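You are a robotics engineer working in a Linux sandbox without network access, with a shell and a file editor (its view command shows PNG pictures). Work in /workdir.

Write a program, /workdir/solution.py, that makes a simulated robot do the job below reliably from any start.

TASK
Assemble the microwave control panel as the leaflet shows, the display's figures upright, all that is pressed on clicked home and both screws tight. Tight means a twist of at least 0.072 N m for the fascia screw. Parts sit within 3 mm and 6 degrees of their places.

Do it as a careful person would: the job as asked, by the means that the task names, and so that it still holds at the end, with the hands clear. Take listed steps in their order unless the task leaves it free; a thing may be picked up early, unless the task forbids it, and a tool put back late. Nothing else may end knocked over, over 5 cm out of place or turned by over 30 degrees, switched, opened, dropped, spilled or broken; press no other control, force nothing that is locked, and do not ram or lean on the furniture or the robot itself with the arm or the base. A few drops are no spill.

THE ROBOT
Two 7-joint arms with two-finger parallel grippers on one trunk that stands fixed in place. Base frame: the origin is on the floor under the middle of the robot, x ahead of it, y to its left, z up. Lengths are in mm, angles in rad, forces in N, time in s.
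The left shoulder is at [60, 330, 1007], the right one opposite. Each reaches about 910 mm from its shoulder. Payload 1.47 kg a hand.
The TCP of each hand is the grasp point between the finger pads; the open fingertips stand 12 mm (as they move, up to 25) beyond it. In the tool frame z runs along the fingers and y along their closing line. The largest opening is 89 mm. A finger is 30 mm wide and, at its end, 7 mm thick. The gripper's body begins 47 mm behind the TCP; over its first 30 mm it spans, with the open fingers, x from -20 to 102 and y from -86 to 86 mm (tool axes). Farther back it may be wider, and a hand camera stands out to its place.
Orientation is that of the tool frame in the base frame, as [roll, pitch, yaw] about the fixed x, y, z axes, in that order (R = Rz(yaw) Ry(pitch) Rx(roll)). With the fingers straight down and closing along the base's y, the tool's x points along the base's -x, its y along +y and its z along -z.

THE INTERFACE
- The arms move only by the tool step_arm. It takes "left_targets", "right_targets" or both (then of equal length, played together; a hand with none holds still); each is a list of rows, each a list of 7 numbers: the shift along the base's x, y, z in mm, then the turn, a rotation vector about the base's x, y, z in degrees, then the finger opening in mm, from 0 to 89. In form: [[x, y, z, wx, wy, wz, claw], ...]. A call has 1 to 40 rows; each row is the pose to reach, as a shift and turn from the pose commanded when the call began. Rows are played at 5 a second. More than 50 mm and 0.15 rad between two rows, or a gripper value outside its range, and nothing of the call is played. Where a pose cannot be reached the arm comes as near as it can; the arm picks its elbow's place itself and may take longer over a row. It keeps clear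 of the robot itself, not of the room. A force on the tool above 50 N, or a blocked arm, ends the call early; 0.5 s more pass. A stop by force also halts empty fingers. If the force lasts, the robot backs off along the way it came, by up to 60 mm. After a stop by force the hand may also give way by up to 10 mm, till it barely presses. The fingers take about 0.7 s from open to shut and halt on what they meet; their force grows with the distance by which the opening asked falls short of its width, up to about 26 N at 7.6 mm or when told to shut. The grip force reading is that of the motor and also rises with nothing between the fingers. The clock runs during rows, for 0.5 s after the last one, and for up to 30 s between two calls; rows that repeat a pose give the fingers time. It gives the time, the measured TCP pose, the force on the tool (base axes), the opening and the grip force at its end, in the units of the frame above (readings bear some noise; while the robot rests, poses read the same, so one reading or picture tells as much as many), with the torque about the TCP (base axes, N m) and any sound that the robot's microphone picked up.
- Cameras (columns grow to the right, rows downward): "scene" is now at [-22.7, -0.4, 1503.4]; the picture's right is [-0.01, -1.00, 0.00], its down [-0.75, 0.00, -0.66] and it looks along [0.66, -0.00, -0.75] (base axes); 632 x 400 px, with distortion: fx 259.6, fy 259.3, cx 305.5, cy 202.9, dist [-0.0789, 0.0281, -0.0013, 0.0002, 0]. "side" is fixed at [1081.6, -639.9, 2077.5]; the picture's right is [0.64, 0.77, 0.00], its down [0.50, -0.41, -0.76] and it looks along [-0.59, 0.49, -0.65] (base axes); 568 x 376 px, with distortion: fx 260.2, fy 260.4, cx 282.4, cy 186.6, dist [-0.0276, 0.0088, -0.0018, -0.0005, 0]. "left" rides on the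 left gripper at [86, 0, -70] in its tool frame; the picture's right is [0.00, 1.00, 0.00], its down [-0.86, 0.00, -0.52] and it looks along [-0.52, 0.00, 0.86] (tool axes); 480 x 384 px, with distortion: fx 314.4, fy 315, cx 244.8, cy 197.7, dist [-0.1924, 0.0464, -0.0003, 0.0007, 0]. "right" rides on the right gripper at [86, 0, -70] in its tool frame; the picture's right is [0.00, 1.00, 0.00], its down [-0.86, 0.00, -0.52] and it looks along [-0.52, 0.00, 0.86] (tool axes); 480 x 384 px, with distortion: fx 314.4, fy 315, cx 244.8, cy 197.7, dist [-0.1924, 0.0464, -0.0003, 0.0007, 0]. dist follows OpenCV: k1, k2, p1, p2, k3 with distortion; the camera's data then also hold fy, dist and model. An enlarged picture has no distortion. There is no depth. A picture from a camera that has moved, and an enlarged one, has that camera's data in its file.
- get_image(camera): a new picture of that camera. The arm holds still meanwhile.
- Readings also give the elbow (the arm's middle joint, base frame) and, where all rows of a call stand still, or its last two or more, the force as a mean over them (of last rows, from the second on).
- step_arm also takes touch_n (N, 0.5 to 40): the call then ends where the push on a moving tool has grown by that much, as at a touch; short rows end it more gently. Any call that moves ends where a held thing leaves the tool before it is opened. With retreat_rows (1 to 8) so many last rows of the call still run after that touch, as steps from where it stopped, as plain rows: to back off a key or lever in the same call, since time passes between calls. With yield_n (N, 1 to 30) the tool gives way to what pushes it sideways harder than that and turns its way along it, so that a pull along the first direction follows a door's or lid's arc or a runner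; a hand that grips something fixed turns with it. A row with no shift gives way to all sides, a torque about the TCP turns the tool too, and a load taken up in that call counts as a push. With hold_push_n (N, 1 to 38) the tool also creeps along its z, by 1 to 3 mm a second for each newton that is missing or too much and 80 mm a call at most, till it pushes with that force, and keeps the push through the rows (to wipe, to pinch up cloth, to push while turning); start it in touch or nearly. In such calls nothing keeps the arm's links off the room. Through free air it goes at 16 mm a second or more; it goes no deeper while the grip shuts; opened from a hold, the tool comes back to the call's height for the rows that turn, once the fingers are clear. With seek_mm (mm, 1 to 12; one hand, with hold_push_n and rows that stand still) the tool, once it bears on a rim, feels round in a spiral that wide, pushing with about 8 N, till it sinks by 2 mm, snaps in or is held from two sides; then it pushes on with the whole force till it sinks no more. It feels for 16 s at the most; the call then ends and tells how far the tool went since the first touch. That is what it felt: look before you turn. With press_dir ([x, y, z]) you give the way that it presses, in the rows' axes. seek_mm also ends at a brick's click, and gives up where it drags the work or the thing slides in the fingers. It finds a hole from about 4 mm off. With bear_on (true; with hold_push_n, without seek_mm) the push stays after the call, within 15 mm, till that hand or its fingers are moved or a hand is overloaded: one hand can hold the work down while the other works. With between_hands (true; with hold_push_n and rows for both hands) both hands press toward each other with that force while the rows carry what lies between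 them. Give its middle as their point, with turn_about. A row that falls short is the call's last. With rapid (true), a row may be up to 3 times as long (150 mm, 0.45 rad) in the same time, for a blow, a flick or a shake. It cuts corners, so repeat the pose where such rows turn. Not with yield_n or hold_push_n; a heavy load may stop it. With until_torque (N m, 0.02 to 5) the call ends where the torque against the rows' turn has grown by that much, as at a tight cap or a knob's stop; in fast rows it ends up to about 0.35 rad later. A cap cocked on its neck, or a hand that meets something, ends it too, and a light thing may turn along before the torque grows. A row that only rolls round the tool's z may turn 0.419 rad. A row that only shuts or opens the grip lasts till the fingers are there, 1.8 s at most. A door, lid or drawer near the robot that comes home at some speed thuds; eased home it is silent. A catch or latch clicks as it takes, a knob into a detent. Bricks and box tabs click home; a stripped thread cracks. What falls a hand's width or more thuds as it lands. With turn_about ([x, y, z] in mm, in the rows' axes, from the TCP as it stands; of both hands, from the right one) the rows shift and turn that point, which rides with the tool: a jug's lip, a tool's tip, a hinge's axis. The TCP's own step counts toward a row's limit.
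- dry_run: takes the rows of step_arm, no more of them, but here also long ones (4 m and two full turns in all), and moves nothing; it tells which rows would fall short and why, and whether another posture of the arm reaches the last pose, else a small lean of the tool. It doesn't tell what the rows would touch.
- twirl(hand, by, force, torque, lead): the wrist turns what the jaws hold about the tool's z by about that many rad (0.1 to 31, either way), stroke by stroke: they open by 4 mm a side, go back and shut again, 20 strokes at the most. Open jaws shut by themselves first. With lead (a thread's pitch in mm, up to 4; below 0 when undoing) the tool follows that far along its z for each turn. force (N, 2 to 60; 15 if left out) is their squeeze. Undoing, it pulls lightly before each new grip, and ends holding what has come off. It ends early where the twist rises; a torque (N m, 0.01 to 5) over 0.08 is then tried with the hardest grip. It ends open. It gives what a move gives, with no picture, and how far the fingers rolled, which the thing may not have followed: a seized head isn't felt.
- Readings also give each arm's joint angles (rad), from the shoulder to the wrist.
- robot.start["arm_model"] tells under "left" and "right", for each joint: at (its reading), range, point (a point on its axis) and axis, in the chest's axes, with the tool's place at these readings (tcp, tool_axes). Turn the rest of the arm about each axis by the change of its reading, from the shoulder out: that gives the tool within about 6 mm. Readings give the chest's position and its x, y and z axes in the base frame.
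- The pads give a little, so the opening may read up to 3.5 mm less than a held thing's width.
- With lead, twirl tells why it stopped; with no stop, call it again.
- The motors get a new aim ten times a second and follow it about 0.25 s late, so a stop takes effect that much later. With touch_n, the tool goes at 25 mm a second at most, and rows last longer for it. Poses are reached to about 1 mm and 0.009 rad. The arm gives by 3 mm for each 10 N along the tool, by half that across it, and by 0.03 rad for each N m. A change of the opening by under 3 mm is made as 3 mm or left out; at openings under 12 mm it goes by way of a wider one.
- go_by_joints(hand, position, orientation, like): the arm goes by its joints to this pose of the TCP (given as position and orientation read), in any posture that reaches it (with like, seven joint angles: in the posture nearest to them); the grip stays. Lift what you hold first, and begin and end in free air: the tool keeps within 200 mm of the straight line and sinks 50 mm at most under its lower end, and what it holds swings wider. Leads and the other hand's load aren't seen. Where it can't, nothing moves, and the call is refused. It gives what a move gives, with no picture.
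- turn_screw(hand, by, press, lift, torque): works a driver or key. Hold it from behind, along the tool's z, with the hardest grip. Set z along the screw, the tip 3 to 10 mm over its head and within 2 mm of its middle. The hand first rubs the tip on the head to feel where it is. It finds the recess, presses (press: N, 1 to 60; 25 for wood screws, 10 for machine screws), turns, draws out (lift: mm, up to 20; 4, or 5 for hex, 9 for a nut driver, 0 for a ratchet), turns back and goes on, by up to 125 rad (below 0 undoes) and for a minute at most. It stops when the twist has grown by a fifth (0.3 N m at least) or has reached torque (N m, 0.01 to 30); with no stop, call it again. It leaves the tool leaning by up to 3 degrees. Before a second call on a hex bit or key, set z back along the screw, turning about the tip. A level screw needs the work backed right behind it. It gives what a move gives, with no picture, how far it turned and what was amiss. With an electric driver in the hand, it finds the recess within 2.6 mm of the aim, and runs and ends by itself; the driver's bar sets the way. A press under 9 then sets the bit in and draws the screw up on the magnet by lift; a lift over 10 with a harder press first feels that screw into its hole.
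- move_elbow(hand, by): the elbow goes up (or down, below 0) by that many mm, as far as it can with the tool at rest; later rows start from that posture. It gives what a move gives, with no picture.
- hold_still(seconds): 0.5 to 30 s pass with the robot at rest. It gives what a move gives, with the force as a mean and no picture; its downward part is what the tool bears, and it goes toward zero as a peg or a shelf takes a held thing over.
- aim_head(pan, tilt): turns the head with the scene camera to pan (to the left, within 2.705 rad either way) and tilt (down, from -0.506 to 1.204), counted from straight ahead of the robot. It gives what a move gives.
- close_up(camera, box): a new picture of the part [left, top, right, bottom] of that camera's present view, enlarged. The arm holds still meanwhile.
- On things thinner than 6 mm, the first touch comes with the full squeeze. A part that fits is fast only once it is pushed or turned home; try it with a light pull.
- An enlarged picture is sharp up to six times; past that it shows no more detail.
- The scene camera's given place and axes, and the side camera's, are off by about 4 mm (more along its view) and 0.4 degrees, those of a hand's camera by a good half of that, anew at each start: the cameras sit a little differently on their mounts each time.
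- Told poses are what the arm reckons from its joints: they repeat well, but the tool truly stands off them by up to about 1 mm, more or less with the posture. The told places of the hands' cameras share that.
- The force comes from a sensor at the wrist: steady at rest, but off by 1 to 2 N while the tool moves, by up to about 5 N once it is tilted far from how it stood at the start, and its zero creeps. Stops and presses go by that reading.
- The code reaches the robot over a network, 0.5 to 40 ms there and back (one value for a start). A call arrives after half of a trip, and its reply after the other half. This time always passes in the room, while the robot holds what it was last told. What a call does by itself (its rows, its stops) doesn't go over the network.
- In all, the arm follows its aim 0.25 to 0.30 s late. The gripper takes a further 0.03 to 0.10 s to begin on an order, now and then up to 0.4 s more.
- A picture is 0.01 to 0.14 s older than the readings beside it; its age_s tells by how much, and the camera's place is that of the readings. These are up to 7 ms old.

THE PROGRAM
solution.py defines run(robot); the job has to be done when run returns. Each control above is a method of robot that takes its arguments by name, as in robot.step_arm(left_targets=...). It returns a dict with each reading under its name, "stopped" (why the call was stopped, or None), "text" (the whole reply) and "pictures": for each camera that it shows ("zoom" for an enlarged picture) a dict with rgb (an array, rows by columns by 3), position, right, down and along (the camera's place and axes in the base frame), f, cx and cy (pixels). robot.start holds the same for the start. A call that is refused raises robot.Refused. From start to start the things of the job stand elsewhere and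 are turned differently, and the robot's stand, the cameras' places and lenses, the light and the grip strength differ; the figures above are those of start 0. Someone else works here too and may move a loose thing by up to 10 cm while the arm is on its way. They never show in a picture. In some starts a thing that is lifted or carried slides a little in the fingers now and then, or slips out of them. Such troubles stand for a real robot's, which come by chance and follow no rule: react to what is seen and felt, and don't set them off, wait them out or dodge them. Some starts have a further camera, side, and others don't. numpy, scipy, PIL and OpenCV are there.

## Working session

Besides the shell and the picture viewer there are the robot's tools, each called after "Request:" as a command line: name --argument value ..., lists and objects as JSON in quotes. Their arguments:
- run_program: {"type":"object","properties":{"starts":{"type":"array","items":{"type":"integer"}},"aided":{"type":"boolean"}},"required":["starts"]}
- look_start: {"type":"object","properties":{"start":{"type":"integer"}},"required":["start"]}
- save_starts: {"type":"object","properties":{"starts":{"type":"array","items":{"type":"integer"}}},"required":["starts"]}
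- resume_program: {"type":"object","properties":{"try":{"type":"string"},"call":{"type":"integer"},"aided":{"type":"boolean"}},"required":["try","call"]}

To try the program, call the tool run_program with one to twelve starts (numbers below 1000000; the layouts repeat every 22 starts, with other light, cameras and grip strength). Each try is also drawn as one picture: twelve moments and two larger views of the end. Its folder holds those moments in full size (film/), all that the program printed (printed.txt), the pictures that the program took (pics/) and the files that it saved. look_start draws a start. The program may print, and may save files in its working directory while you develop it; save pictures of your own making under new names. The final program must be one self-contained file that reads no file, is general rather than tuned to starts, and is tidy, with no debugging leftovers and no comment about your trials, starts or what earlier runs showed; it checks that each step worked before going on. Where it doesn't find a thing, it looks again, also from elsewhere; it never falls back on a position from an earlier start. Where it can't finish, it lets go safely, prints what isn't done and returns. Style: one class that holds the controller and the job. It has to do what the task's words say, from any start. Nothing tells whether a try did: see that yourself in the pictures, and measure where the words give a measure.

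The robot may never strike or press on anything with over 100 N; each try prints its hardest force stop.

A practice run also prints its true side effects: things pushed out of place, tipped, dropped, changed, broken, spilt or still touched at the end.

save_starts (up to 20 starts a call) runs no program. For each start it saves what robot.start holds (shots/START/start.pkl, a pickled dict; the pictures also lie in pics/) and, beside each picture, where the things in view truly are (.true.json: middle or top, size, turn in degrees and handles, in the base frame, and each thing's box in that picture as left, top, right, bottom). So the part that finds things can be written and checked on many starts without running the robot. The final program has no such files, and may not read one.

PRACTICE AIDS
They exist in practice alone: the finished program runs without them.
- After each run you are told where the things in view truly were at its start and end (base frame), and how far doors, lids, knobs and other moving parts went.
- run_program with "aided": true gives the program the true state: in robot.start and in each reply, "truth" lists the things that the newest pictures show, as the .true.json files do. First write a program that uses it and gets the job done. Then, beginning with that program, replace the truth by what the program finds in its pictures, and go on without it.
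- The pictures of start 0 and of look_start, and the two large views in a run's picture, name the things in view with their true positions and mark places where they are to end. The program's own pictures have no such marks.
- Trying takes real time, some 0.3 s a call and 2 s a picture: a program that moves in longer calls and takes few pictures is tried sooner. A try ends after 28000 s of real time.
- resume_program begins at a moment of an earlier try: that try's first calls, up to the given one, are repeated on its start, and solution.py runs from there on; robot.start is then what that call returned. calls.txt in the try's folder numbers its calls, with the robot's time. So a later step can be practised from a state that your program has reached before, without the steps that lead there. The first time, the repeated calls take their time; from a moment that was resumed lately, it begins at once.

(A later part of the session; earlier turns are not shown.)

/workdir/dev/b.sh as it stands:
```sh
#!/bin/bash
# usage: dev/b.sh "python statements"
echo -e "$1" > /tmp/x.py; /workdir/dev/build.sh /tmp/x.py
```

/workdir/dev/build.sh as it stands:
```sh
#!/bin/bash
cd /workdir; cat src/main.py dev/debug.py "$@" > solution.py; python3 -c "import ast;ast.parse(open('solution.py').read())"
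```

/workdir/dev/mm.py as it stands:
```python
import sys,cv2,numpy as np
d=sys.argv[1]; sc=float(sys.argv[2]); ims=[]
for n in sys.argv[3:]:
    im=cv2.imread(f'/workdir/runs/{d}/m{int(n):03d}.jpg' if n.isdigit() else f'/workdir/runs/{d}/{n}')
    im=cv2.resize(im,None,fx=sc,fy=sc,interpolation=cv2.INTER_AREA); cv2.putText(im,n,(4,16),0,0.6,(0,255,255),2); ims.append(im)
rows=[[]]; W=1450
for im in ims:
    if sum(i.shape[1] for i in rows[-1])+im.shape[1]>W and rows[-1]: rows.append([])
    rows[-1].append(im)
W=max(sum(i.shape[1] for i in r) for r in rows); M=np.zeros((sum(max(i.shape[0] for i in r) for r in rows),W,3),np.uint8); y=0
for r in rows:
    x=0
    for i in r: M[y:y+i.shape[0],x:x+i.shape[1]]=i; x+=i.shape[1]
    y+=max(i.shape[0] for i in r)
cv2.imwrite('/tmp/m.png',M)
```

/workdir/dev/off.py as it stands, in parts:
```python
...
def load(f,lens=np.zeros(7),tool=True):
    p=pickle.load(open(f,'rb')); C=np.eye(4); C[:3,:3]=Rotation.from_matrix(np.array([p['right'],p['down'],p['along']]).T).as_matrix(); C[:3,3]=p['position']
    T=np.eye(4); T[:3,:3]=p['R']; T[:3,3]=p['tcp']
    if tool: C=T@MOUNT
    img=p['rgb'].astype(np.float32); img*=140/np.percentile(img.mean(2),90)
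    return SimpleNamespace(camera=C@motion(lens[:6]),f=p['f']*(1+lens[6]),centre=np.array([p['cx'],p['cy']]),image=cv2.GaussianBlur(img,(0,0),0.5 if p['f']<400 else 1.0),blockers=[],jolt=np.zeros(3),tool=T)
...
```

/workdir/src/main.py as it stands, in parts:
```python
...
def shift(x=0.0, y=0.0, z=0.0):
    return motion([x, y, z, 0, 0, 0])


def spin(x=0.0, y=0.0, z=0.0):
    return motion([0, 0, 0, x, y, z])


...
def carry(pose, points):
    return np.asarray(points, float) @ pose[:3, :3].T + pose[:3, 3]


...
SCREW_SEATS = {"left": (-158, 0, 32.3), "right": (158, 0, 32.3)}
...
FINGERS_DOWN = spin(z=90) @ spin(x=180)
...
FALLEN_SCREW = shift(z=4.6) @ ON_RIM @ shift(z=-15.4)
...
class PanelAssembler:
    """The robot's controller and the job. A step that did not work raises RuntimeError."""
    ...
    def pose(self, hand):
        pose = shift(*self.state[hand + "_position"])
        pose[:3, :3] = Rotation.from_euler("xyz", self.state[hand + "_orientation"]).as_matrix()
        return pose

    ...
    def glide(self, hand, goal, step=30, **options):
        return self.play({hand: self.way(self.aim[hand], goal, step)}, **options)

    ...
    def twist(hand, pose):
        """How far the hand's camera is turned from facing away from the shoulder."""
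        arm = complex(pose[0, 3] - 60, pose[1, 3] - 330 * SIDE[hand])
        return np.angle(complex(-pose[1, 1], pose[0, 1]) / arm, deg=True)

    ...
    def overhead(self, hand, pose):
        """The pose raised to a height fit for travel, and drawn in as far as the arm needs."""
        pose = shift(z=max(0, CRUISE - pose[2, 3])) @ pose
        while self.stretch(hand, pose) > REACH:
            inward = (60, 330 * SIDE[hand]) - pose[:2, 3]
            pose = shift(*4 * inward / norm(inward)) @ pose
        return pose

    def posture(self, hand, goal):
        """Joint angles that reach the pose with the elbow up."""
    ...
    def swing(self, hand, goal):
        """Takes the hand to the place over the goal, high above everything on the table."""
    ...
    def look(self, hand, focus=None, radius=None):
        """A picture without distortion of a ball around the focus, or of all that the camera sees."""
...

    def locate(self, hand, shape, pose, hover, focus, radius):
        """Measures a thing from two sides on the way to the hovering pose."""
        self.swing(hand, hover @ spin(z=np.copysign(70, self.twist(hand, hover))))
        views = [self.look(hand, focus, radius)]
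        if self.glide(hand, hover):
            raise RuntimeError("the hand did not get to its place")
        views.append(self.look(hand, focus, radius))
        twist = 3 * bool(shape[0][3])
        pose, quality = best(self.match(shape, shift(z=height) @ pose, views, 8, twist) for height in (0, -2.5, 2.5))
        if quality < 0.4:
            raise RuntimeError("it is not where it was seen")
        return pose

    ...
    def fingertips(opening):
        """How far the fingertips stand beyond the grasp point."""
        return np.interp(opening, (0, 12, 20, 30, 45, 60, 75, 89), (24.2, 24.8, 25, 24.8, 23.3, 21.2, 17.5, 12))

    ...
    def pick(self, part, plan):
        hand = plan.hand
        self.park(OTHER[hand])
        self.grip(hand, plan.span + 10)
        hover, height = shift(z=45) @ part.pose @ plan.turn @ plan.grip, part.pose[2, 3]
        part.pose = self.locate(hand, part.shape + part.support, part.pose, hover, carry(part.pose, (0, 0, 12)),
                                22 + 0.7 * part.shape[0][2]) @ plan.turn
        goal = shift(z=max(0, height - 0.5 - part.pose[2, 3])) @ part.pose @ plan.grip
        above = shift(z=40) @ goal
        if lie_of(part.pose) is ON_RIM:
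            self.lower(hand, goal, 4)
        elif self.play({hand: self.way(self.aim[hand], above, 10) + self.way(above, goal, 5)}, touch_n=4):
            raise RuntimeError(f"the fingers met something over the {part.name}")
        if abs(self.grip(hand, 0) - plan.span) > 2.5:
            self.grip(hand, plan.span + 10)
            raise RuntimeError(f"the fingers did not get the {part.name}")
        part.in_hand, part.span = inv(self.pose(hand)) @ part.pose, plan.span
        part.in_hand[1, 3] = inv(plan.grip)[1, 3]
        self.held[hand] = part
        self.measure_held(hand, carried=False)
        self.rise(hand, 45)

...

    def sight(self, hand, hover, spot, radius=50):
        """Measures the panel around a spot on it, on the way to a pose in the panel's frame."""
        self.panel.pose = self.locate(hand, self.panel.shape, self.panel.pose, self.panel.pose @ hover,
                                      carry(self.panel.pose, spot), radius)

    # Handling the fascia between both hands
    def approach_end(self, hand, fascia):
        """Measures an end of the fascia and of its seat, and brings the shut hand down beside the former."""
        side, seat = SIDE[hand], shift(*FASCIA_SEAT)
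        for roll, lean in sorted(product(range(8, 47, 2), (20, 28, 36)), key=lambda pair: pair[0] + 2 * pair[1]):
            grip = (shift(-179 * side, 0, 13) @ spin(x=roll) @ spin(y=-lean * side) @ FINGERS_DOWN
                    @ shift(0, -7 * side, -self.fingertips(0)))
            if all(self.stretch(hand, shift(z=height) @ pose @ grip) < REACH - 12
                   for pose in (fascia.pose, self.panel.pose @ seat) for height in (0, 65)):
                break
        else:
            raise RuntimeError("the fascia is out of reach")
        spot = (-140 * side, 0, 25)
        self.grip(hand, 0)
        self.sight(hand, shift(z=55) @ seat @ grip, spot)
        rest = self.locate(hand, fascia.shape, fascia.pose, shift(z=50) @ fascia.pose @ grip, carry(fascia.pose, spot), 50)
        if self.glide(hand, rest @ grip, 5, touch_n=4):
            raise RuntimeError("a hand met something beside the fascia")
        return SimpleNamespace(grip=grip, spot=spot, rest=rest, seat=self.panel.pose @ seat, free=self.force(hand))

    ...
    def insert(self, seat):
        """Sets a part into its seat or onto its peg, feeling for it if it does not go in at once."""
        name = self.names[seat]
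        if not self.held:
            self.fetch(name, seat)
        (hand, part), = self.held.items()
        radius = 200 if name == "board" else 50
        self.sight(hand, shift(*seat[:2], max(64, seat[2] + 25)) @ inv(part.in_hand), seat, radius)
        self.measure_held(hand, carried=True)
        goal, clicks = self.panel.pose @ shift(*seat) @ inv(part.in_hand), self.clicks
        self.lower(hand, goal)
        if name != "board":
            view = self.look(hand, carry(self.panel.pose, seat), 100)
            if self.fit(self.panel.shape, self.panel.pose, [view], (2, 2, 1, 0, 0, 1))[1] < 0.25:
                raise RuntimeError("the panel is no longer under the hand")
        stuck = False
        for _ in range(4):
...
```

```bash
cd /workdir; for d in runs/059_* runs/062_* runs/067_*; do echo -n "$(basename $d): "; sed -n '/STEP 2 /,/CHECKPOINT/p' $d/log.txt | grep "lower err\|push 4" | sed 's/.*\(lower\|push\)[ 4]* err \[\([^ ]* [^ ]* [^ ]*\).*/\1[\2]/' | tr '\n' ' '; echo; done; grep -h "STOP\|FAIL" runs/067_start156/log.txt | tail -6 | cut -c1-250; grep -h "find_screw q" runs/067_start155/log.txt | cut -c1-60
```

```text
059_start66: lower[0.4 0.2 8.3] push[-0.2 0.7 0.0] 
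059_start67: lower[0.2 0.9 7.5] push[-0.4 1.1 0.1] 
059_start68: lower[-0.4 0.7 1.5] push[-0.4 1.1 0.2] 
059_start69: lower[0.0 0.1 7.7] push[-0.6 0.4 -0.8] 
059_start70: lower[-0.7 0.1 1.5] push[-0.4 0.6 -0.4] 
059_start71: lower[-0.2 0.4 7.4] push[-0.1 0.4 -0.0] 
059_start72: lower[0.7 -0.6 9.0] push[0.4 0.2 8.8] push[0.3 2.2 -0.2] 
059_start73: lower[0.4 0.9 8.3] push[0.2 0.8 7.5] push[-1.4 2.1 -0.3] 
059_start74: lower[0.1 0.9 6.9] push[-0.2 0.8 0.1] 
059_start75: lower[-0.4 0.6 3.6] push[-0.6 1.0 0.1] 
059_start76: lower[0.1 0.2 9.5] push[-1.2 1.1 1.5] 
062_start67: lower[0.5 1.0 8.5] push[-0.2 1.5 0.4] 
062_start76: lower[0.2 0.4 7.8] push[-0.3 0.7 -0.0] 
062_start98: lower[0.4 0.6 9.5] push[-0.6 1.0 0.5] 
067_start154: lower[0.4 0.2 8.4] push[-0.4 0.8 -0.2] 
067_start155: lower[0.2 0.9 7.5] push[-0.5 0.7 0.4] 
067_start156: lower[0.1 0.7 7.5] push[-0.6 0.6 0.2] 
067_start157: lower[-0.4 0.7 0.0] push[-0.3 0.6 0.0] 
067_start158: lower[0.5 -0.1 8.8] push[-0.4 0.8 -0.0] 
067_start159: lower[0.7 -0.4 12.6] push[0.5 0.1 12.9] push[1.8 -1.9 4.0] push[-3.3 -1.2 3.1] push[-10.8 -0.3 2.0] lower[0.9 0.1 12.1] push[0.5 -0.0 12.1] push[1.9 -2.2 2.9] 
067_start160: lower[-0.1 0.8 6.0] push[-0.4 1.2 0.3] 
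067_start161: lower[0.6 -0.8 9.0] push[-0.3 0.7 5.8] push[-1.0 1.3 0.3] 
067_start162: lower[0.5 -0.3 7.5] push[-0.1 0.1 7.2] push[0.6 2.9 -1.8] 
067_start163: lower[0.1 -0.1 0.7] push[-0.2 -0.1 0.7] 
 216  270.5   FAIL retrieve RuntimeError('the hand did not get to its place')
 237  301.6   FAIL retrieve RuntimeError('the hand did not get to its place')
 270  342.6   FAIL retrieve RuntimeError('the hand did not get to its place')
 293  375.2   FAIL retrieve RuntimeError('the hand did not get to its place')
 118  150.8     m040 find_screw q=0.59 [776.1 -155.4 748.0]@
 118  150.8     m041 find_screw q=0.61 [771.1 -190.7 748.0]@
 146  190.1     m051 find_screw q=0.58 [775.8 -155.3 748.0]@
 146  190.1     m052 find_screw q=0.34 [769.8 -192.0 748.0]@
 165  218.2     m061 find_screw q=0.63 [775.9 -155.8 748.0]@
 165  218.2     m062 find_screw q=0.43 [769.4 -190.8 748.0]@
 191  255.8     m073 find_screw q=0.19 [775.2 -156.4 748.0]@
 191  255.8     m074 find_screw q=0.28 [770.4 -192.4 748.0]@
 205  270.4     m080 find_screw q=0.33 [774.8 -154.9 748.0]@
 205  270.4     m081 find_screw q=0.46 [770.3 -190.0 748.0]@
 224  298.2     m090 find_screw q=0.23 [775.0 -155.2 748.0]@
 224  298.2     m091 find_screw q=0.46 [770.2 -190.1 748.0]@
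 243  325.8     m100 find_screw q=0.21 [775.3 -155.9 748.0]@
 243  325.8     m101 find_screw q=0.40 [770.2 -191.6 748.0]@
 262  353.5     m110 find_screw q=0.34 [774.8 -156.5 748.0]@
 262  353.5     m111 find_screw q=0.39 [770.0 -191.2 748.0]@
```

```bash
cd /workdir; sed -n '/STEP 1 /,/STEP 11/p' runs/067_start159/log.txt | grep "calibrate\|locate" | cut -c1-170; python3 dev/mm.py 067_start159 0.9 17 18
```

```text
  20   29.1     m005 calibrate q=0.91 [613.8 75.3 739.4]@-87.5 d [0.4 1.6 -0.6 0.0 0.0 -0.2]
  20   29.1   calibrate right [-2.15 -0.27  4.67 -0.12  0.15  0.17 -0.18] [613.8 75.3 739.4]@-87.5
  33   47.8     m006 calibrate q=0.91 [614.3 74.6 739.7]@-87.4 d [4.1 3.4 0.3 0.0 0.0 1.2]
  33   47.8   calibrate left [-3.02 -1.27  0.27  0.01 -0.07 -0.03 -0.02] [614.3 74.6 739.7]@-87.4
  43   60.1     m011 locate q=0.64 [725.1 111.9 750.5]@-82.0 d [-0.4 0.2 0.5 0.0 0.0 -0.1]
  43   60.1     m012 locate q=0.65 [725.1 111.9 750.3]@-82.0 d [-0.5 0.2 2.8 0.0 0.0 -0.1]
  43   60.1     m013 locate q=0.63 [725.2 112.0 750.8]@-82.1 d [-0.3 0.3 -1.7 0.0 0.0 -0.1]
  52   71.4     m015 locate q=0.68 [612.6 78.2 736.3]@-87.4 d [-1.7 3.6 -3.5 0.0 0.0 0.0]
  52   71.4     m016 locate q=0.67 [612.7 77.9 736.5]@-87.3 d [-1.7 3.3 -0.7 0.0 0.0 0.0]
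  52   71.4     m017 locate q=0.64 [612.9 76.9 737.5]@-87.4 d [-1.5 2.3 -4.7 0.0 0.0 -0.0]
  73  136.7     m023 locate q=0.68 [597.9 79.9 736.1]@-83.4 d [-0.6 4.4 -3.9 0.0 0.0 0.1]
  73  136.7     m024 locate q=0.68 [597.9 79.9 736.1]@-83.4 d [-0.6 4.4 -1.4 0.0 0.0 0.1]
  73  136.7     m025 locate q=0.63 [600.2 75.5 740.9]@-83.5 d [1.8 -0.0 -1.6 0.0 0.0 0.0]
```

View /tmp/m.png

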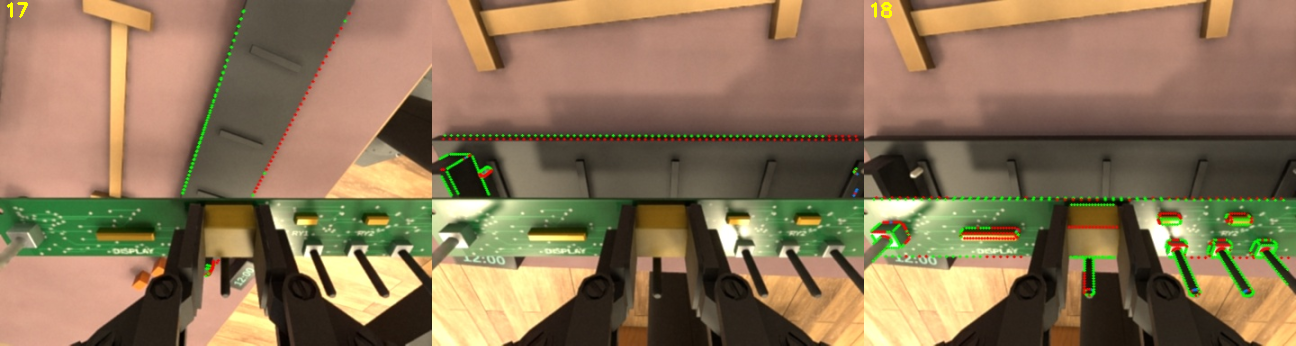

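```bash
cd /workdir; python3 - <<'EOF'
s=open('src/main.py').read()
def rep(a,b):
    global s
    assert s.count(a)==1,(s.count(a),a)
    s=s.replace(a,b)
rep('''    def locate(self, hand, shape, pose, hover, focus, radius):
        """Measures a thing from two sides on the way to the hovering pose."""
        self.swing(hand, hover @ spin(z=np.copysign(70, self.twist(hand, hover))))
        views = [self.look(hand, focus, radius)]
        if self.glide(hand, hover):
            raise RuntimeError("the hand did not get to its place")
        views.append(self.look(hand, focus, radius))
''','''    def locate(self, hand, shape, pose, hover, spots, radius):
        """Measures a thing around some spots on it, from two sides, on the way to the hovering pose."""
        self.swing(hand, hover @ spin(z=np.copysign(70, self.twist(hand, hover))))
        views = [self.look(hand, focus, radius) for focus in carry(pose, spots)]
        if self.glide(hand, hover):
            raise RuntimeError("the hand did not get to its place")
        views += [self.look(hand, focus, radius) for focus in carry(pose, spots)]
''')
rep('''part.pose, hover, carry(part.pose, (0, 0, 12)),
''','''part.pose, hover, [(0, 0, 12)],
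''')
rep('''    def sight(self, hand, hover, spot, radius=50):
        """Measures the panel around a spot on it, on the way to a pose in the panel's frame."""
        self.panel.pose = self.locate(hand, self.panel.shape, self.panel.pose, self.panel.pose @ hover,
                                      carry(self.panel.pose, spot), radius)
''','''    def sight(self, hand, hover, *spots):
        """Measures the panel around some spots on it, on the way to a pose in the panel's frame."""
        self.panel.pose = self.locate(hand, self.panel.shape, self.panel.pose, self.panel.pose @ hover, spots, 50)
''')
rep('''fascia.pose @ grip, carry(fascia.pose, spot), 50)''','''fascia.pose @ grip, [spot], 50)''')
rep('''        radius = 200 if name == "board" else 50
        self.sight(hand, shift(*seat[:2], max(64, seat[2] + 25)) @ inv(part.in_hand), seat, radius)
''','''        if name == "board":
            self.sight(hand, shift(z=125) @ inv(part.in_hand), *SCREW_SEATS.values())
        else:
            self.sight(hand, shift(*seat[:2], max(64, seat[2] + 25)) @ inv(part.in_hand), seat)
''')
open('src/main.py','w').write(s)
EOF
dev/b.sh "STOP=2"
```

```text
(no output)
```

Request:
run_program --starts '[159,161,162,72,73,76,158,154]' --aided true

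```text
start 159: the program ran to its end; ended at 83 s after 60 calls; force stops 0; side effects: none; picture: runs/068_start159/film.png
truly, at the start (base frame, mm): panel housing middle [614.0, 76.0, 759.0], turned -87.0 degrees; panel circuit board middle [725.0, 112.0, 768.0], turned -82.0 degrees; panel fascia middle [837.0, -9.0, 755.0], turned -98.0 degrees; display module middle [533.0, 242.0, 751.0], turned -95.0 degrees; plug-in relay middle [636.0, 287.0, 748.0], turned -105.0 degrees; plug-in relay middle [653.0, 326.0, 748.0], turned -110.0 degrees; buzzer middle [577.0, 407.0, 747.0], turned -82.0 degrees; blue panel button middle [557.0, -155.0, 746.0], turned -123.0 degrees; yellow panel button middle [684.0, -124.0, 746.0], turned -107.0 degrees; white panel button middle [591.0, -192.0, 746.0], turned -94.0 degrees; red panel button middle [741.0, -154.0, 746.0], turned -105.0 degrees; green panel button middle [688.0, -285.0, 746.0], turned -101.0 degrees; panel knob middle [879.0, 241.0, 748.0], turned -117.0 degrees; panel knob middle [808.0, 254.0, 748.0], turned -118.0 degrees; fascia screw middle [747.0, -237.0, 757.0], turned -82.0 degrees; fascia screw middle [752.0, -273.0, 757.0], turned -82.0 degrees
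truly, at the end (base frame, mm): panel housing middle [614.0, 75.0, 759.0], turned -87.0 degrees; panel circuit board middle [614.0, 75.0, 774.0], turned -88.0 degrees; panel fascia middle [837.0, -9.0, 755.0], turned -98.0 degrees; display module middle [533.0, 242.0, 751.0], turned -95.0 degrees; plug-in relay middle [636.0, 287.0, 748.0], turned -105.0 degrees; plug-in relay middle [653.0, 326.0, 748.0], turned -110.0 degrees; buzzer middle [577.0, 407.0, 747.0], turned -82.0 degrees; blue panel button middle [557.0, -155.0, 746.0], turned -123.0 degrees; yellow panel button middle [684.0, -124.0, 746.0], turned -107.0 degrees; white panel button middle [591.0, -192.0, 746.0], turned -94.0 degrees; red panel button middle [741.0, -154.0, 746.0], turned -105.0 degrees; green panel button middle [688.0, -285.0, 746.0], turned -101.0 degrees; panel knob middle [879.0, 241.0, 748.0], turned -117.0 degrees; panel knob middle [808.0, 254.0, 748.0], turned -118.0 degrees; board rest middle [725.0, 112.0, 745.0], turned -82.0 degrees; fascia screw block middle [750.0, -255.0, 748.0], turned -82.0 degrees

start 161: the program ran to its end; ended at 82 s after 60 calls; force stops 0; side effects: none; picture: runs/068_start161/film.png
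truly, at the start (base frame, mm): panel housing middle [605.0, 15.0, 759.0], turned -73.0 degrees; panel circuit board middle [733.0, 64.0, 768.0], turned -89.0 degrees; panel fascia middle [811.0, 82.0, 755.0], turned -89.0 degrees; display module middle [572.0, 291.0, 751.0], turned -70.0 degrees; plug-in relay middle [666.0, 222.0, 748.0], turned -72.0 degrees; plug-in relay middle [664.0, 361.0, 748.0], turned -121.0 degrees; buzzer middle [784.0, 392.0, 747.0], turned -123.0 degrees; blue panel button middle [660.0, -249.0, 746.0], turned -98.0 degrees; yellow panel button middle [566.0, -199.0, 746.0], turned -90.0 degrees; white panel button middle [744.0, -258.0, 746.0], turned -93.0 degrees; red panel button middle [702.0, -210.0, 746.0], turned -103.0 degrees; green panel button middle [596.0, -260.0, 746.0], turned -69.0 degrees; panel knob middle [734.0, 270.0, 748.0], turned -61.0 degrees; panel knob middle [763.0, 343.0, 748.0], turned -103.0 degrees; fascia screw middle [753.0, -131.0, 757.0], turned -80.0 degrees; fascia screw middle [760.0, -167.0, 757.0], turned -80.0 degrees
truly, at the end (base frame, mm): panel housing middle [605.0, 15.0, 759.0], turned -73.0 degrees; panel circuit board middle [605.0, 14.0, 774.0], turned -73.0 degrees; panel fascia middle [811.0, 82.0, 755.0], turned -89.0 degrees; display module middle [572.0, 291.0, 751.0], turned -70.0 degrees; plug-in relay middle [666.0, 222.0, 748.0], turned -72.0 degrees; plug-in relay middle [664.0, 361.0, 748.0], turned -121.0 degrees; buzzer middle [784.0, 392.0, 747.0], turned -123.0 degrees; panel knob middle [734.0, 270.0, 748.0], turned -61.0 degrees; panel knob middle [763.0, 343.0, 748.0], turned -103.0 degrees; board rest middle [733.0, 64.0, 745.0], turned -89.0 degrees; fascia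 screw block middle [756.0, -149.0, 748.0], turned -80.0 degrees; purple screwdriver middle [839.0, -313.0, 755.0], turned -4.0 degrees; leaflet middle [1005.0, 163.0, 873.0], turned -83.0 degrees

start 162: the program ran to its end; ended at 80 s after 60 calls; force stops 0; side effects: none; picture: runs/068_start162/film.png
truly, at the start (base frame, mm): panel housing middle [599.0, 63.0, 759.0], turned -103.0 degrees; panel circuit board middle [737.0, 35.0, 768.0], turned -88.0 degrees; panel fascia middle [815.0, 54.0, 755.0], turned -93.0 degrees; display module middle [560.0, 318.0, 751.0], turned -79.0 degrees; plug-in relay middle [747.0, 209.0, 748.0], turned -71.0 degrees; plug-in relay middle [607.0, 306.0, 748.0], turned -98.0 degrees; buzzer middle [783.0, 357.0, 747.0], turned -119.0 degrees; blue panel button middle [654.0, -146.0, 746.0], turned -129.0 degrees; yellow panel button middle [545.0, -166.0, 746.0], turned -122.0 degrees; white panel button middle [592.0, -280.0, 746.0], turned -92.0 degrees; red panel button middle [641.0, -217.0, 746.0], turned -86.0 degrees; green panel button middle [548.0, -207.0, 746.0], turned -112.0 degrees; panel knob middle [819.0, 289.0, 748.0], turned -97.0 degrees; panel knob middle [718.0, 330.0, 748.0], turned -83.0 degrees; fascia screw middle [708.0, -196.0, 757.0], turned -62.0 degrees; fascia screw middle [725.0, -227.0, 757.0], turned -62.0 degrees
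truly, at the end (base frame, mm): panel housing middle [599.0, 63.0, 759.0], turned -103.0 degrees; panel circuit board middle [599.0, 62.0, 774.0], turned -103.0 degrees; panel fascia middle [815.0, 54.0, 755.0], turned -93.0 degrees; display module middle [560.0, 318.0, 751.0], turned -79.0 degrees; plug-in relay middle [747.0, 209.0, 748.0], turned -71.0 degrees; plug-in relay middle [607.0, 306.0, 748.0], turned -98.0 degrees; buzzer middle [783.0, 357.0, 747.0], turned -119.0 degrees; blue panel button middle [654.0, -146.0, 746.0], turned -129.0 degrees; yellow panel button middle [545.0, -166.0, 746.0], turned -122.0 degrees; red panel button middle [641.0, -217.0, 746.0], turned -86.0 degrees; green panel button middle [548.0, -207.0, 746.0], turned -112.0 degrees; panel knob middle [819.0, 289.0, 748.0], turned -97.0 degrees; panel knob middle [718.0, 330.0, 748.0], turned -83.0 degrees; fascia screw middle [708.0, -196.0, 757.0], turned -62.0 degrees; fascia screw middle [725.0, -227.0, 757.0], turned -62.0 degrees; board rest middle [737.0, 35.0, 745.0], turned -88.0 degrees

start 72: the program ran to its end; ended at 81 s after 60 calls; force stops 0; side effects: none; picture: runs/068_start72/film.png
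truly, at the start (base frame, mm): panel housing middle [622.0, 50.0, 759.0], turned -97.0 degrees; panel circuit board middle [734.0, 24.0, 768.0], turned -89.0 degrees; panel fascia middle [826.0, 84.0, 755.0], turned -94.0 degrees; display module middle [724.0, 222.0, 751.0], turned -53.0 degrees; plug-in relay middle [610.0, 330.0, 748.0], turned -55.0 degrees; plug-in relay middle [570.0, 342.0, 748.0], turned -88.0 degrees; buzzer middle [632.0, 418.0, 747.0], turned -112.0 degrees; blue panel button middle [565.0, -187.0, 746.0], turned -58.0 degrees; yellow panel button middle [522.0, -214.0, 746.0], turned -67.0 degrees; white panel button middle [712.0, -180.0, 746.0], turned -79.0 degrees; red panel button middle [658.0, -189.0, 746.0], turned -65.0 degrees; green panel button middle [614.0, -209.0, 746.0], turned -99.0 degrees; panel knob middle [683.0, 353.0, 748.0], turned -95.0 degrees; panel knob middle [730.0, 409.0, 748.0], turned -81.0 degrees; fascia screw middle [735.0, -222.0, 757.0], turned -92.0 degrees; fascia screw middle [734.0, -258.0, 757.0], turned -92.0 degrees
truly, at the end (base frame, mm): panel housing middle [622.0, 50.0, 759.0], turned -97.0 degrees; panel circuit board middle [621.0, 50.0, 774.0], turned -97.0 degrees; panel fascia middle [826.0, 84.0, 755.0], turned -94.0 degrees; display module middle [724.0, 222.0, 751.0], turned -53.0 degrees; plug-in relay middle [610.0, 330.0, 748.0], turned -55.0 degrees; plug-in relay middle [570.0, 342.0, 748.0], turned -88.0 degrees; buzzer middle [632.0, 418.0, 747.0], turned -112.0 degrees; blue panel button middle [565.0, -187.0, 746.0], turned -58.0 degrees; yellow panel button middle [522.0, -214.0, 746.0], turned -67.0 degrees; white panel button middle [712.0, -180.0, 746.0],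 turned -79.0 degrees; red panel button middle [658.0, -189.0, 746.0], turned -65.0 degrees; green panel button middle [614.0, -209.0, 746.0], turned -99.0 degrees; panel knob middle [683.0, 353.0, 748.0], turned -95.0 degrees; panel knob middle [730.0, 409.0, 748.0], turned -81.0 degrees; fascia screw middle [735.0, -222.0, 757.0], turned -92.0 degrees; fascia screw middle [734.0, -258.0, 757.0], turned -92.0 degrees

start 73: the program ran to its end; ended at 82 s after 60 calls; force stops 0; side effects: none; picture: runs/068_start73/film.png
truly, at the start (base frame, mm): panel housing middle [605.0, 14.0, 759.0], turned -73.0 degrees; panel circuit board middle [733.0, 64.0, 768.0], turned -89.0 degrees; panel fascia middle [811.0, 82.0, 755.0], turned -89.0 degrees; display module middle [572.0, 290.0, 751.0], turned -70.0 degrees; plug-in relay middle [666.0, 222.0, 748.0], turned -72.0 degrees; plug-in relay middle [664.0, 361.0, 748.0], turned -121.0 degrees; buzzer middle [784.0, 391.0, 747.0], turned -123.0 degrees; blue panel button middle [660.0, -250.0, 746.0], turned -98.0 degrees; yellow panel button middle [566.0, -199.0, 746.0], turned -90.0 degrees; white panel button middle [744.0, -259.0, 746.0], turned -93.0 degrees; red panel button middle [702.0, -210.0, 746.0], turned -103.0 degrees; green panel button middle [596.0, -260.0, 746.0], turned -69.0 degrees; panel knob middle [734.0, 270.0, 748.0], turned -61.0 degrees; panel knob middle [763.0, 343.0, 748.0], turned -103.0 degrees; fascia screw middle [753.0, -132.0, 757.0], turned -80.0 degrees; fascia screw middle [760.0, -167.0, 757.0], turned -80.0 degrees
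truly, at the end (base frame, mm): panel housing middle [605.0, 14.0, 759.0], turned -73.0 degrees; panel circuit board middle [605.0, 14.0, 774.0], turned -73.0 degrees; panel fascia middle [811.0, 82.0, 755.0], turned -89.0 degrees; display module middle [572.0, 290.0, 751.0], turned -70.0 degrees; plug-in relay middle [666.0, 222.0, 748.0], turned -72.0 degrees; plug-in relay middle [664.0, 361.0, 748.0], turned -121.0 degrees; buzzer middle [784.0, 391.0, 747.0], turned -123.0 degrees; blue panel button middle [660.0, -250.0, 746.0], turned -98.0 degrees; yellow panel button middle [566.0, -199.0, 746.0], turned -90.0 degrees; white panel button middle [744.0, -259.0, 746.0], turned -93.0 degrees; red panel button middle [702.0, -210.0, 746.0], turned -103.0 degrees; panel knob middle [734.0, 270.0, 748.0], turned -61.0 degrees; panel knob middle [763.0, 343.0, 748.0], turned -103.0 degrees; fascia screw middle [753.0, -132.0, 757.0], turned -80.0 degrees; fascia screw middle [760.0, -167.0, 757.0], turned -80.0 degrees; board rest middle [733.0, 64.0, 745.0], turned -89.0 degrees

start 76: the program ran to its end; ended at 83 s after 60 calls; force stops 0; side effects: none; picture: runs/068_start76/film.png
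truly, at the start (base frame, mm): panel housing middle [624.0, 23.0, 759.0], turned -81.0 degrees; panel circuit board middle [739.0, 65.0, 768.0], turned -88.0 degrees; panel fascia middle [817.0, 26.0, 755.0], turned -88.0 degrees; display module middle [643.0, 341.0, 751.0], turned -80.0 degrees; plug-in relay middle [588.0, 310.0, 748.0], turned -68.0 degrees; plug-in relay middle [715.0, 359.0, 748.0], turned -61.0 degrees; buzzer middle [614.0, 408.0, 747.0], turned -99.0 degrees; blue panel button middle [667.0, -275.0, 746.0], turned -79.0 degrees; yellow panel button middle [534.0, -180.0, 746.0], turned -81.0 degrees; white panel button middle [569.0, -203.0, 746.0], turned -79.0 degrees; red panel button middle [653.0, -216.0, 746.0], turned -108.0 degrees; green panel button middle [524.0, -251.0, 746.0], turned -67.0 degrees; panel knob middle [837.0, 251.0, 748.0], turned -60.0 degrees; panel knob middle [774.0, 307.0, 748.0], turned -128.0 degrees; fascia screw middle [736.0, -188.0, 757.0], turned -69.0 degrees; fascia screw middle [750.0, -221.0, 757.0], turned -69.0 degrees
truly, at the end (base frame, mm): panel housing middle [624.0, 23.0, 759.0], turned -81.0 degrees; panel circuit board middle [624.0, 23.0, 774.0], turned -81.0 degrees; panel fascia middle [817.0, 26.0, 755.0], turned -88.0 degrees; display module middle [643.0, 341.0, 751.0], turned -80.0 degrees; plug-in relay middle [588.0, 310.0, 748.0], turned -68.0 degrees; plug-in relay middle [715.0, 359.0, 748.0], turned -61.0 degrees; buzzer middle [614.0, 408.0, 747.0], turned -99.0 degrees; blue panel button middle [667.0, -275.0, 746.0], turned -79.0 degrees; yellow panel button middle [534.0, -180.0, 746.0], turned -81.0 degrees; white panel button middle [569.0, -203.0, 746.0],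 turned -79.0 degrees; red panel button middle [653.0, -216.0, 746.0], turned -108.0 degrees; green panel button middle [524.0, -251.0, 746.0], turned -67.0 degrees; panel knob middle [837.0, 251.0, 748.0], turned -60.0 degrees; panel knob middle [774.0, 307.0, 748.0], turned -128.0 degrees; fascia screw middle [736.0, -188.0, 757.0], turned -69.0 degrees; fascia screw middle [750.0, -221.0, 757.0], turned -69.0 degrees

start 158: the program ran to its end; ended at 82 s after 60 calls; force stops 0; side effects: none; picture: runs/068_start158/film.png
truly, at the start (base frame, mm): panel housing middle [598.0, 49.0, 759.0], turned -85.0 degrees; panel circuit board middle [707.0, 88.0, 768.0], turned -91.0 degrees; panel fascia middle [830.0, 46.0, 755.0], turned -89.0 degrees; display module middle [606.0, 310.0, 751.0], turned -68.0 degrees; plug-in relay middle [680.0, 269.0, 748.0], turned -100.0 degrees; plug-in relay middle [787.0, 247.0, 748.0], turned -101.0 degrees; buzzer middle [725.0, 401.0, 747.0], turned -118.0 degrees; blue panel button middle [756.0, -140.0, 746.0], turned -100.0 degrees; yellow panel button middle [524.0, -90.0, 746.0], turned -91.0 degrees; white panel button middle [618.0, -206.0, 746.0], turned -123.0 degrees; red panel button middle [622.0, -162.0, 746.0], turned -118.0 degrees; green panel button middle [565.0, -277.0, 746.0], turned -99.0 degrees; panel knob middle [901.0, 199.0, 748.0], turned -100.0 degrees; panel knob middle [646.0, 376.0, 748.0], turned -67.0 degrees; fascia screw middle [730.0, -211.0, 757.0], turned -103.0 degrees; fascia screw middle [722.0, -246.0, 757.0], turned -103.0 degrees
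truly, at the end (base frame, mm): panel housing middle [598.0, 49.0, 759.0], turned -86.0 degrees; panel circuit board middle [597.0, 49.0, 774.0], turned -86.0 degrees; panel fascia middle [830.0, 46.0, 755.0], turned -89.0 degrees; display module middle [606.0, 310.0, 751.0], turned -68.0 degrees; plug-in relay middle [680.0, 269.0, 748.0], turned -100.0 degrees; plug-in relay middle [787.0, 247.0, 748.0], turned -101.0 degrees; buzzer middle [725.0, 401.0, 747.0], turned -118.0 degrees; blue panel button middle [756.0, -140.0, 746.0], turned -100.0 degrees; yellow panel button middle [524.0, -90.0, 746.0], turned -91.0 degrees; white panel button middle [618.0, -206.0, 746.0], turned -123.0 degrees; red panel button middle [622.0, -162.0, 746.0], turned -118.0 degrees; panel knob middle [901.0, 199.0, 748.0], turned -100.0 degrees; panel knob middle [646.0, 376.0, 748.0], turned -67.0 degrees; fascia screw middle [730.0, -211.0, 757.0], turned -103.0 degrees; fascia screw middle [722.0, -246.0, 757.0], turned -103.0 degrees; board rest middle [707.0, 88.0, 745.0], turned -91.0 degrees

start 154: the program ran to its end; ended at 81 s after 60 calls; force stops 0; side effects: none; picture: runs/068_start154/film.png
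truly, at the start (base frame, mm): panel housing middle [608.0, 13.0, 759.0], turned -72.0 degrees; panel circuit board middle [741.0, 29.0, 768.0], turned -89.0 degrees; panel fascia middle [818.0, 6.0, 755.0], turned -93.0 degrees; display module middle [625.0, 312.0, 751.0], turned -60.0 degrees; plug-in relay middle [672.0, 218.0, 748.0], turned -90.0 degrees; plug-in relay middle [593.0, 395.0, 748.0], turned -120.0 degrees; buzzer middle [641.0, 413.0, 747.0], turned -75.0 degrees; blue panel button middle [744.0, -180.0, 746.0], turned -92.0 degrees; yellow panel button middle [567.0, -229.0, 746.0], turned -113.0 degrees; red panel button middle [698.0, -195.0, 746.0], turned -86.0 degrees; green panel button middle [557.0, -271.0, 746.0], turned -89.0 degrees; panel knob middle [688.0, 324.0, 748.0], turned -73.0 degrees; panel knob middle [762.0, 415.0, 748.0], turned -73.0 degrees; fascia screw middle [720.0, -250.0, 757.0], turned -116.0 degrees; fascia screw block middle [712.0, -266.0, 748.0], turned -116.0 degrees; board rest middle [741.0, 29.0, 745.0], turned -89.0 degrees
truly, at the end (base frame, mm): panel housing middle [608.0, 13.0, 759.0], turned -72.0 degrees; panel circuit board middle [608.0, 13.0, 774.0], turned -71.0 degrees; panel fascia middle [818.0, 6.0, 755.0], turned -93.0 degrees; display module middle [625.0, 312.0, 751.0], turned -60.0 degrees; plug-in relay middle [672.0, 218.0, 748.0], turned -90.0 degrees; plug-in relay middle [593.0, 395.0, 748.0], turned -120.0 degrees; buzzer middle [641.0, 413.0, 747.0], turned -75.0 degrees; blue panel button middle [744.0, -180.0, 746.0], turned -92.0 degrees; red panel button middle [698.0, -195.0, 746.0], turned -86.0 degrees; green panel button middle [557.0, -271.0, 746.0], turned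 -89.0 degrees; panel knob middle [688.0, 324.0, 748.0], turned -73.0 degrees; panel knob middle [762.0, 415.0, 748.0], turned -73.0 degrees; fascia screw middle [720.0, -250.0, 757.0], turned -116.0 degrees; board rest middle [741.0, 29.0, 745.0], turned -89.0 degrees; fascia screw block middle [712.0, -266.0, 748.0], turned -116.0 degrees; leaflet middle [1008.0, 156.0, 873.0], turned -93.0 degrees
```

```bash
cd /workdir; for d in runs/068_*; do echo -n "$(basename $d): "; sed -n '/STEP 2 /,/CHECKPOINT/p' $d/log.txt | grep "lower err\|push 4" | sed 's/.*\(lower\|push\)[ 4]* err \[\([^ ]* [^ ]* [^ ]*\).*/\1[\2]/' | tr '\n' ' '; echo; grep "locate q" $d/log.txt | tail -3 | cut -c17-110; grep "measure_held \[" $d/log.txt | tail -1 | cut -c14-150; done
```

```text
068_start154: lower[0.5 0.6 9.0] push[-0.5 0.8 0.3] 
m015 locate q=0.88 [608.3 13.0 740.5]@-71.4 d [-0.0 0.1 0.6 0.0 0.0 0.0]
m016 locate q=0.67 [607.3 14.8 737.4]@-71.2 d [-1.1 1.9 0.0 0.0 0.0 0.3]
m017 locate q=0.88 [608.3 13.0 740.5]@-71.4 d [-0.0 0.1 -1.8 0.0 0.0 0.0]
 measure_held [608.5 12.9 864.3]@-71.3 tilt 0.2 TRUE panel circuit board [608.0 12.0 882.0]@-72.0 tilt 0 z [863.0, 901.0]
068_start158: lower[-0.5 0.4 1.9] push[-0.4 1.1 -0.0] 
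m015 locate q=0.86 [598.1 49.8 740.1]@-85.5 d [0.4 0.1 0.3 0.0 0.0 -0.0]
m016 locate q=0.57 [596.6 51.9 737.3]@-85.5 d [-1.1 2.2 0.1 0.0 0.0 -0.0]
m017 locate q=0.74 [598.1 49.6 740.3]@-85.5 d [0.4 -0.1 -2.0 0.0 0.0 -0.0]
 measure_held [597.6 50.1 864.0]@-85.8 tilt 0.1 TRUE panel circuit board [598.0 49.0 882.0]@-86.0 tilt 1 z [863.0, 901.0]
068_start159: lower[0.5 0.8 8.6] push[-0.4 1.6 0.2] 
m015 locate q=0.74 [614.3 74.3 740.7]@-87.3 d [0.0 -0.4 0.3 0.0 0.0 0.0]
m016 locate q=0.60 [612.8 76.3 737.9]@-87.4 d [-1.4 1.6 -0.0 0.0 0.0 -0.0]
m017 locate q=0.88 [614.3 74.3 740.8]@-87.3 d [0.1 -0.4 -2.1 0.0 0.0 0.0]
 measure_held [614.8 75.3 865.2]@-87.3 tilt 0.4 TRUE panel circuit board [614.0 75.0 882.0]@-88.0 tilt 1 z [863.0, 901.0]
068_start161: lower[0.5 0.1 9.8] push[-0.4 1.2 0.3] 
m015 locate q=0.90 [605.5 14.3 740.6]@-72.8 d [0.1 -0.2 0.7 0.0 0.0 0.0]
m016 locate q=0.53 [603.8 16.1 737.8]@-72.8 d [-1.6 1.5 0.4 0.0 0.0 0.0]
m017 locate q=0.90 [605.5 14.3 740.7]@-72.8 d [0.1 -0.2 -1.8 0.0 0.0 0.0]
 measure_held [605.2 14.6 864.8]@-73.0 tilt 0.3 TRUE panel circuit board [605.0 13.0 882.0]@-73.0 tilt 1 z [863.0, 901.0]
068_start162: lower[0.6 0.8 8.0] push[-0.3 1.2 0.6] 
m015 locate q=0.91 [598.9 62.3 741.2]@-102.9 d [-0.1 -0.1 0.6 0.0 0.0 -0.0]
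m016 locate q=0.64 [598.2 60.3 738.4]@-103.2 d [-0.7 -2.1 0.4 0.0 0.0 -0.3]
m017 locate q=0.66 [598.7 61.7 741.9]@-103.0 d [-0.2 -0.8 -1.1 0.0 0.0 -0.0]
 measure_held [599.1 62.7 865.5]@-103.1 tilt 0.1 TRUE panel circuit board [599.0 61.0 882.0]@-103.0 tilt 1 z [862.0, 901.0]
068_start72: lower[0.2 0.2 0.8] push[0.2 0.1 0.5] 
m015 locate q=0.94 [621.9 50.6 740.2]@-97.0 d [0.3 0.5 0.4 0.0 0.0 0.0]
m016 locate q=0.54 [621.5 48.5 737.5]@-97.3 d [-0.1 -1.5 0.1 0.0 0.0 -0.2]
m017 locate q=0.65 [621.9 50.1 741.3]@-97.1 d [0.3 -0.0 -1.0 0.0 0.0 -0.0]
 measure_held [621.5 50.3 864.3]@-97.2 tilt 0.4 TRUE panel circuit board [621.0 49.0 882.0]@-97.0 tilt 0 z [863.0, 901.0]
068_start73: lower[0.5 0.5 7.8] push[-0.7 0.3 0.0] 
m015 locate q=0.92 [605.5 14.6 740.5]@-72.3 d [-0.6 -0.1 0.6 0.0 0.0 0.1]
m016 locate q=0.58 [604.0 16.3 737.9]@-72.3 d [-2.2 1.5 0.5 0.0 0.0 0.1]
m017 locate q=0.81 [605.6 14.5 740.6]@-72.3 d [-0.5 -0.3 -1.7 0.0 0.0 0.1]
 measure_held [606.3 15.1 864.3]@-72.5 tilt 0.2 TRUE panel circuit board [606.0 14.0 882.0]@-73.0 tilt 1 z [863.0, 901.0]
068_start76: lower[0.3 0.8 8.1] push[-0.5 1.6 0.4] 
m015 locate q=0.85 [624.1 23.1 740.2]@-81.2 d [0.1 -0.7 0.5 0.0 0.0 -0.1]
m016 locate q=0.64 [622.9 25.0 737.1]@-81.2 d [-1.1 1.3 -0.0 0.0 0.0 -0.0]
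m017 locate q=0.67 [624.4 21.3 742.6]@-81.4 d [0.4 -2.4 0.4 0.0 0.0 -0.3]
 measure_held [624.0 23.5 864.1]@-81.1 tilt 0.1 TRUE panel circuit board [624.0 22.0 882.0]@-81.0 tilt 1 z [863.0, 901.0]
```

```bash
cd /workdir; sed -n 212,218p runs/067_start156/calls.txt | cut -c1-260; cat > /tmp/t.py <<'EOF'
import sys,pickle,numpy as np
sys.path.insert(0,'src'); from main import *
import glob
P=PanelAssembler.__new__(PanelAssembler)
c=pickle.load(open(sorted(glob.glob('runs/067_start156/cp*.pkl'))[0],'rb'))
P.robot=SimpleNamespace(start={'arm_model':c['model']}); P.state={'chest position':[0,0,1007]}
np.set_printoptions(precision=2,suppress=True,linewidth=160)
print(np.array(c['model']['right']['range']).T)
fingers=FINGERS_DOWN@shift(z=-P.fingertips(8.8)); grip=shift(0,11,10.8)@fingers
for x,y,yaw in ((551,-236,-80),(546,-250,-90),(547,-150,-90),(544,-108,-90),(551,-236,-100),(551,-150,-60),(551,-150,-120),(600,-150,-90),(600,-250,-90)):
    pose=shift(x,y,740)@spin(z=yaw)@FALLEN_SCREW; hover=shift(z=45)@pose@grip
    tw=P.twist('right',hover); first=P.overhead('right',hover@spin(z=np.copysign(70,tw)))
    print(x,y,yaw,round(tw),np.array(P.posture('right',first)),np.array(P.posture('right',hover)),np.array(P.posture('right',pose@grip)))
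print(pose@grip)
EOF
python3 /tmp/t.py
```

```text
212 262.0 s close_up
213 264.1 s step_arm
214 268.1 s go_by_joints
215 268.1 s close_up
216 270.5 s step_arm
217 271.2 s step_arm
218 273.6 s step_arm
[[-3.05 -2.02 -3.05 -0.05 -3.05 -1.66 -3.05]
 [ 3.05  2.06  3.05  3.16  3.05  3.11  3.05]]
551 -236 -80 -1 [ 0.2   0.03  0.    2.77 -2.93  1.05  1.91] [ 0.62  1.08 -0.38  2.52  0.18 -1.54  0.41] [ 0.88  1.36 -0.56  2.42  0.37 -1.54  0.74]
546 -250 -90 -10 [ 0.52  0.03 -0.23  2.77 -2.81  1.07  1.81] [ 0.95  1.15 -0.54  2.56  0.51 -1.54  0.68] [ 0.96  1.32 -0.51  2.45  0.59 -1.54  0.75]
547 -150 -90 -21 [ 0.88  0.14 -0.28  2.63 -2.46  1.07  1.71] [ 1.97  1.75 -1.02  2.61  0.43 -0.72  1.6 ] [ 1.88  1.75 -0.86  2.48  0.71 -0.74  1.38]
544 -108 -90 -25 [ 1.01  0.2  -0.3   2.55 -2.33  1.06  1.67] [ 2.12  1.84 -1.12  2.58  0.17 -0.54  1.87] [ 2.12  1.89 -0.98  2.48  0.42 -0.5   1.75]
551 -236 -100 -22 [ 0.69  0.09 -0.23  2.69 -2.43  1.1   1.7 ] [ 1.9   1.78 -1.    2.68  0.39 -0.69  1.71] [ 1.83  1.79 -0.84  2.55  0.68 -0.69  1.5 ]
551 -150 -60 10 [-0.05  0.11  0.28  2.66  2.8   1.03 -1.82] [-0.43  1.14  0.57  2.48 -0.49 -1.46 -0.65] [-0.36  1.28  0.48  2.36 -0.54 -1.5  -0.64]
551 -150 -120 -52 [ 1.06  0.37 -0.26  2.31 -1.65  1.23  1.45] [ 1.24  0.65 -0.44  2.23 -1.6   1.11  2.85] [ 1.31  0.83 -0.5   2.16 -1.55  1.03  2.92]
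600 -150 -90 -19 [ 0.92  0.26 -0.41  2.46 -2.53  0.97  1.76] [ 1.66  1.59 -1.    2.42  0.54 -0.84  1.25] [ 1.58  1.63 -0.87  2.3   0.72 -0.87  1.12]
600 -250 -90 -9 [ 0.51  0.16 -0.26  2.59 -2.86  1.    1.85] [ 0.82  1.11 -0.52  2.41  0.41 -1.46  0.56] [ 0.75  1.24 -0.44  2.29  0.46 -1.5   0.54]
[[   0.17   -0.      0.98  582.17]
 [  -0.     -1.     -0.   -250.  ]
 [   0.98   -0.     -0.17  758.91]
 [   0.      0.      0.      1.  ]]
```

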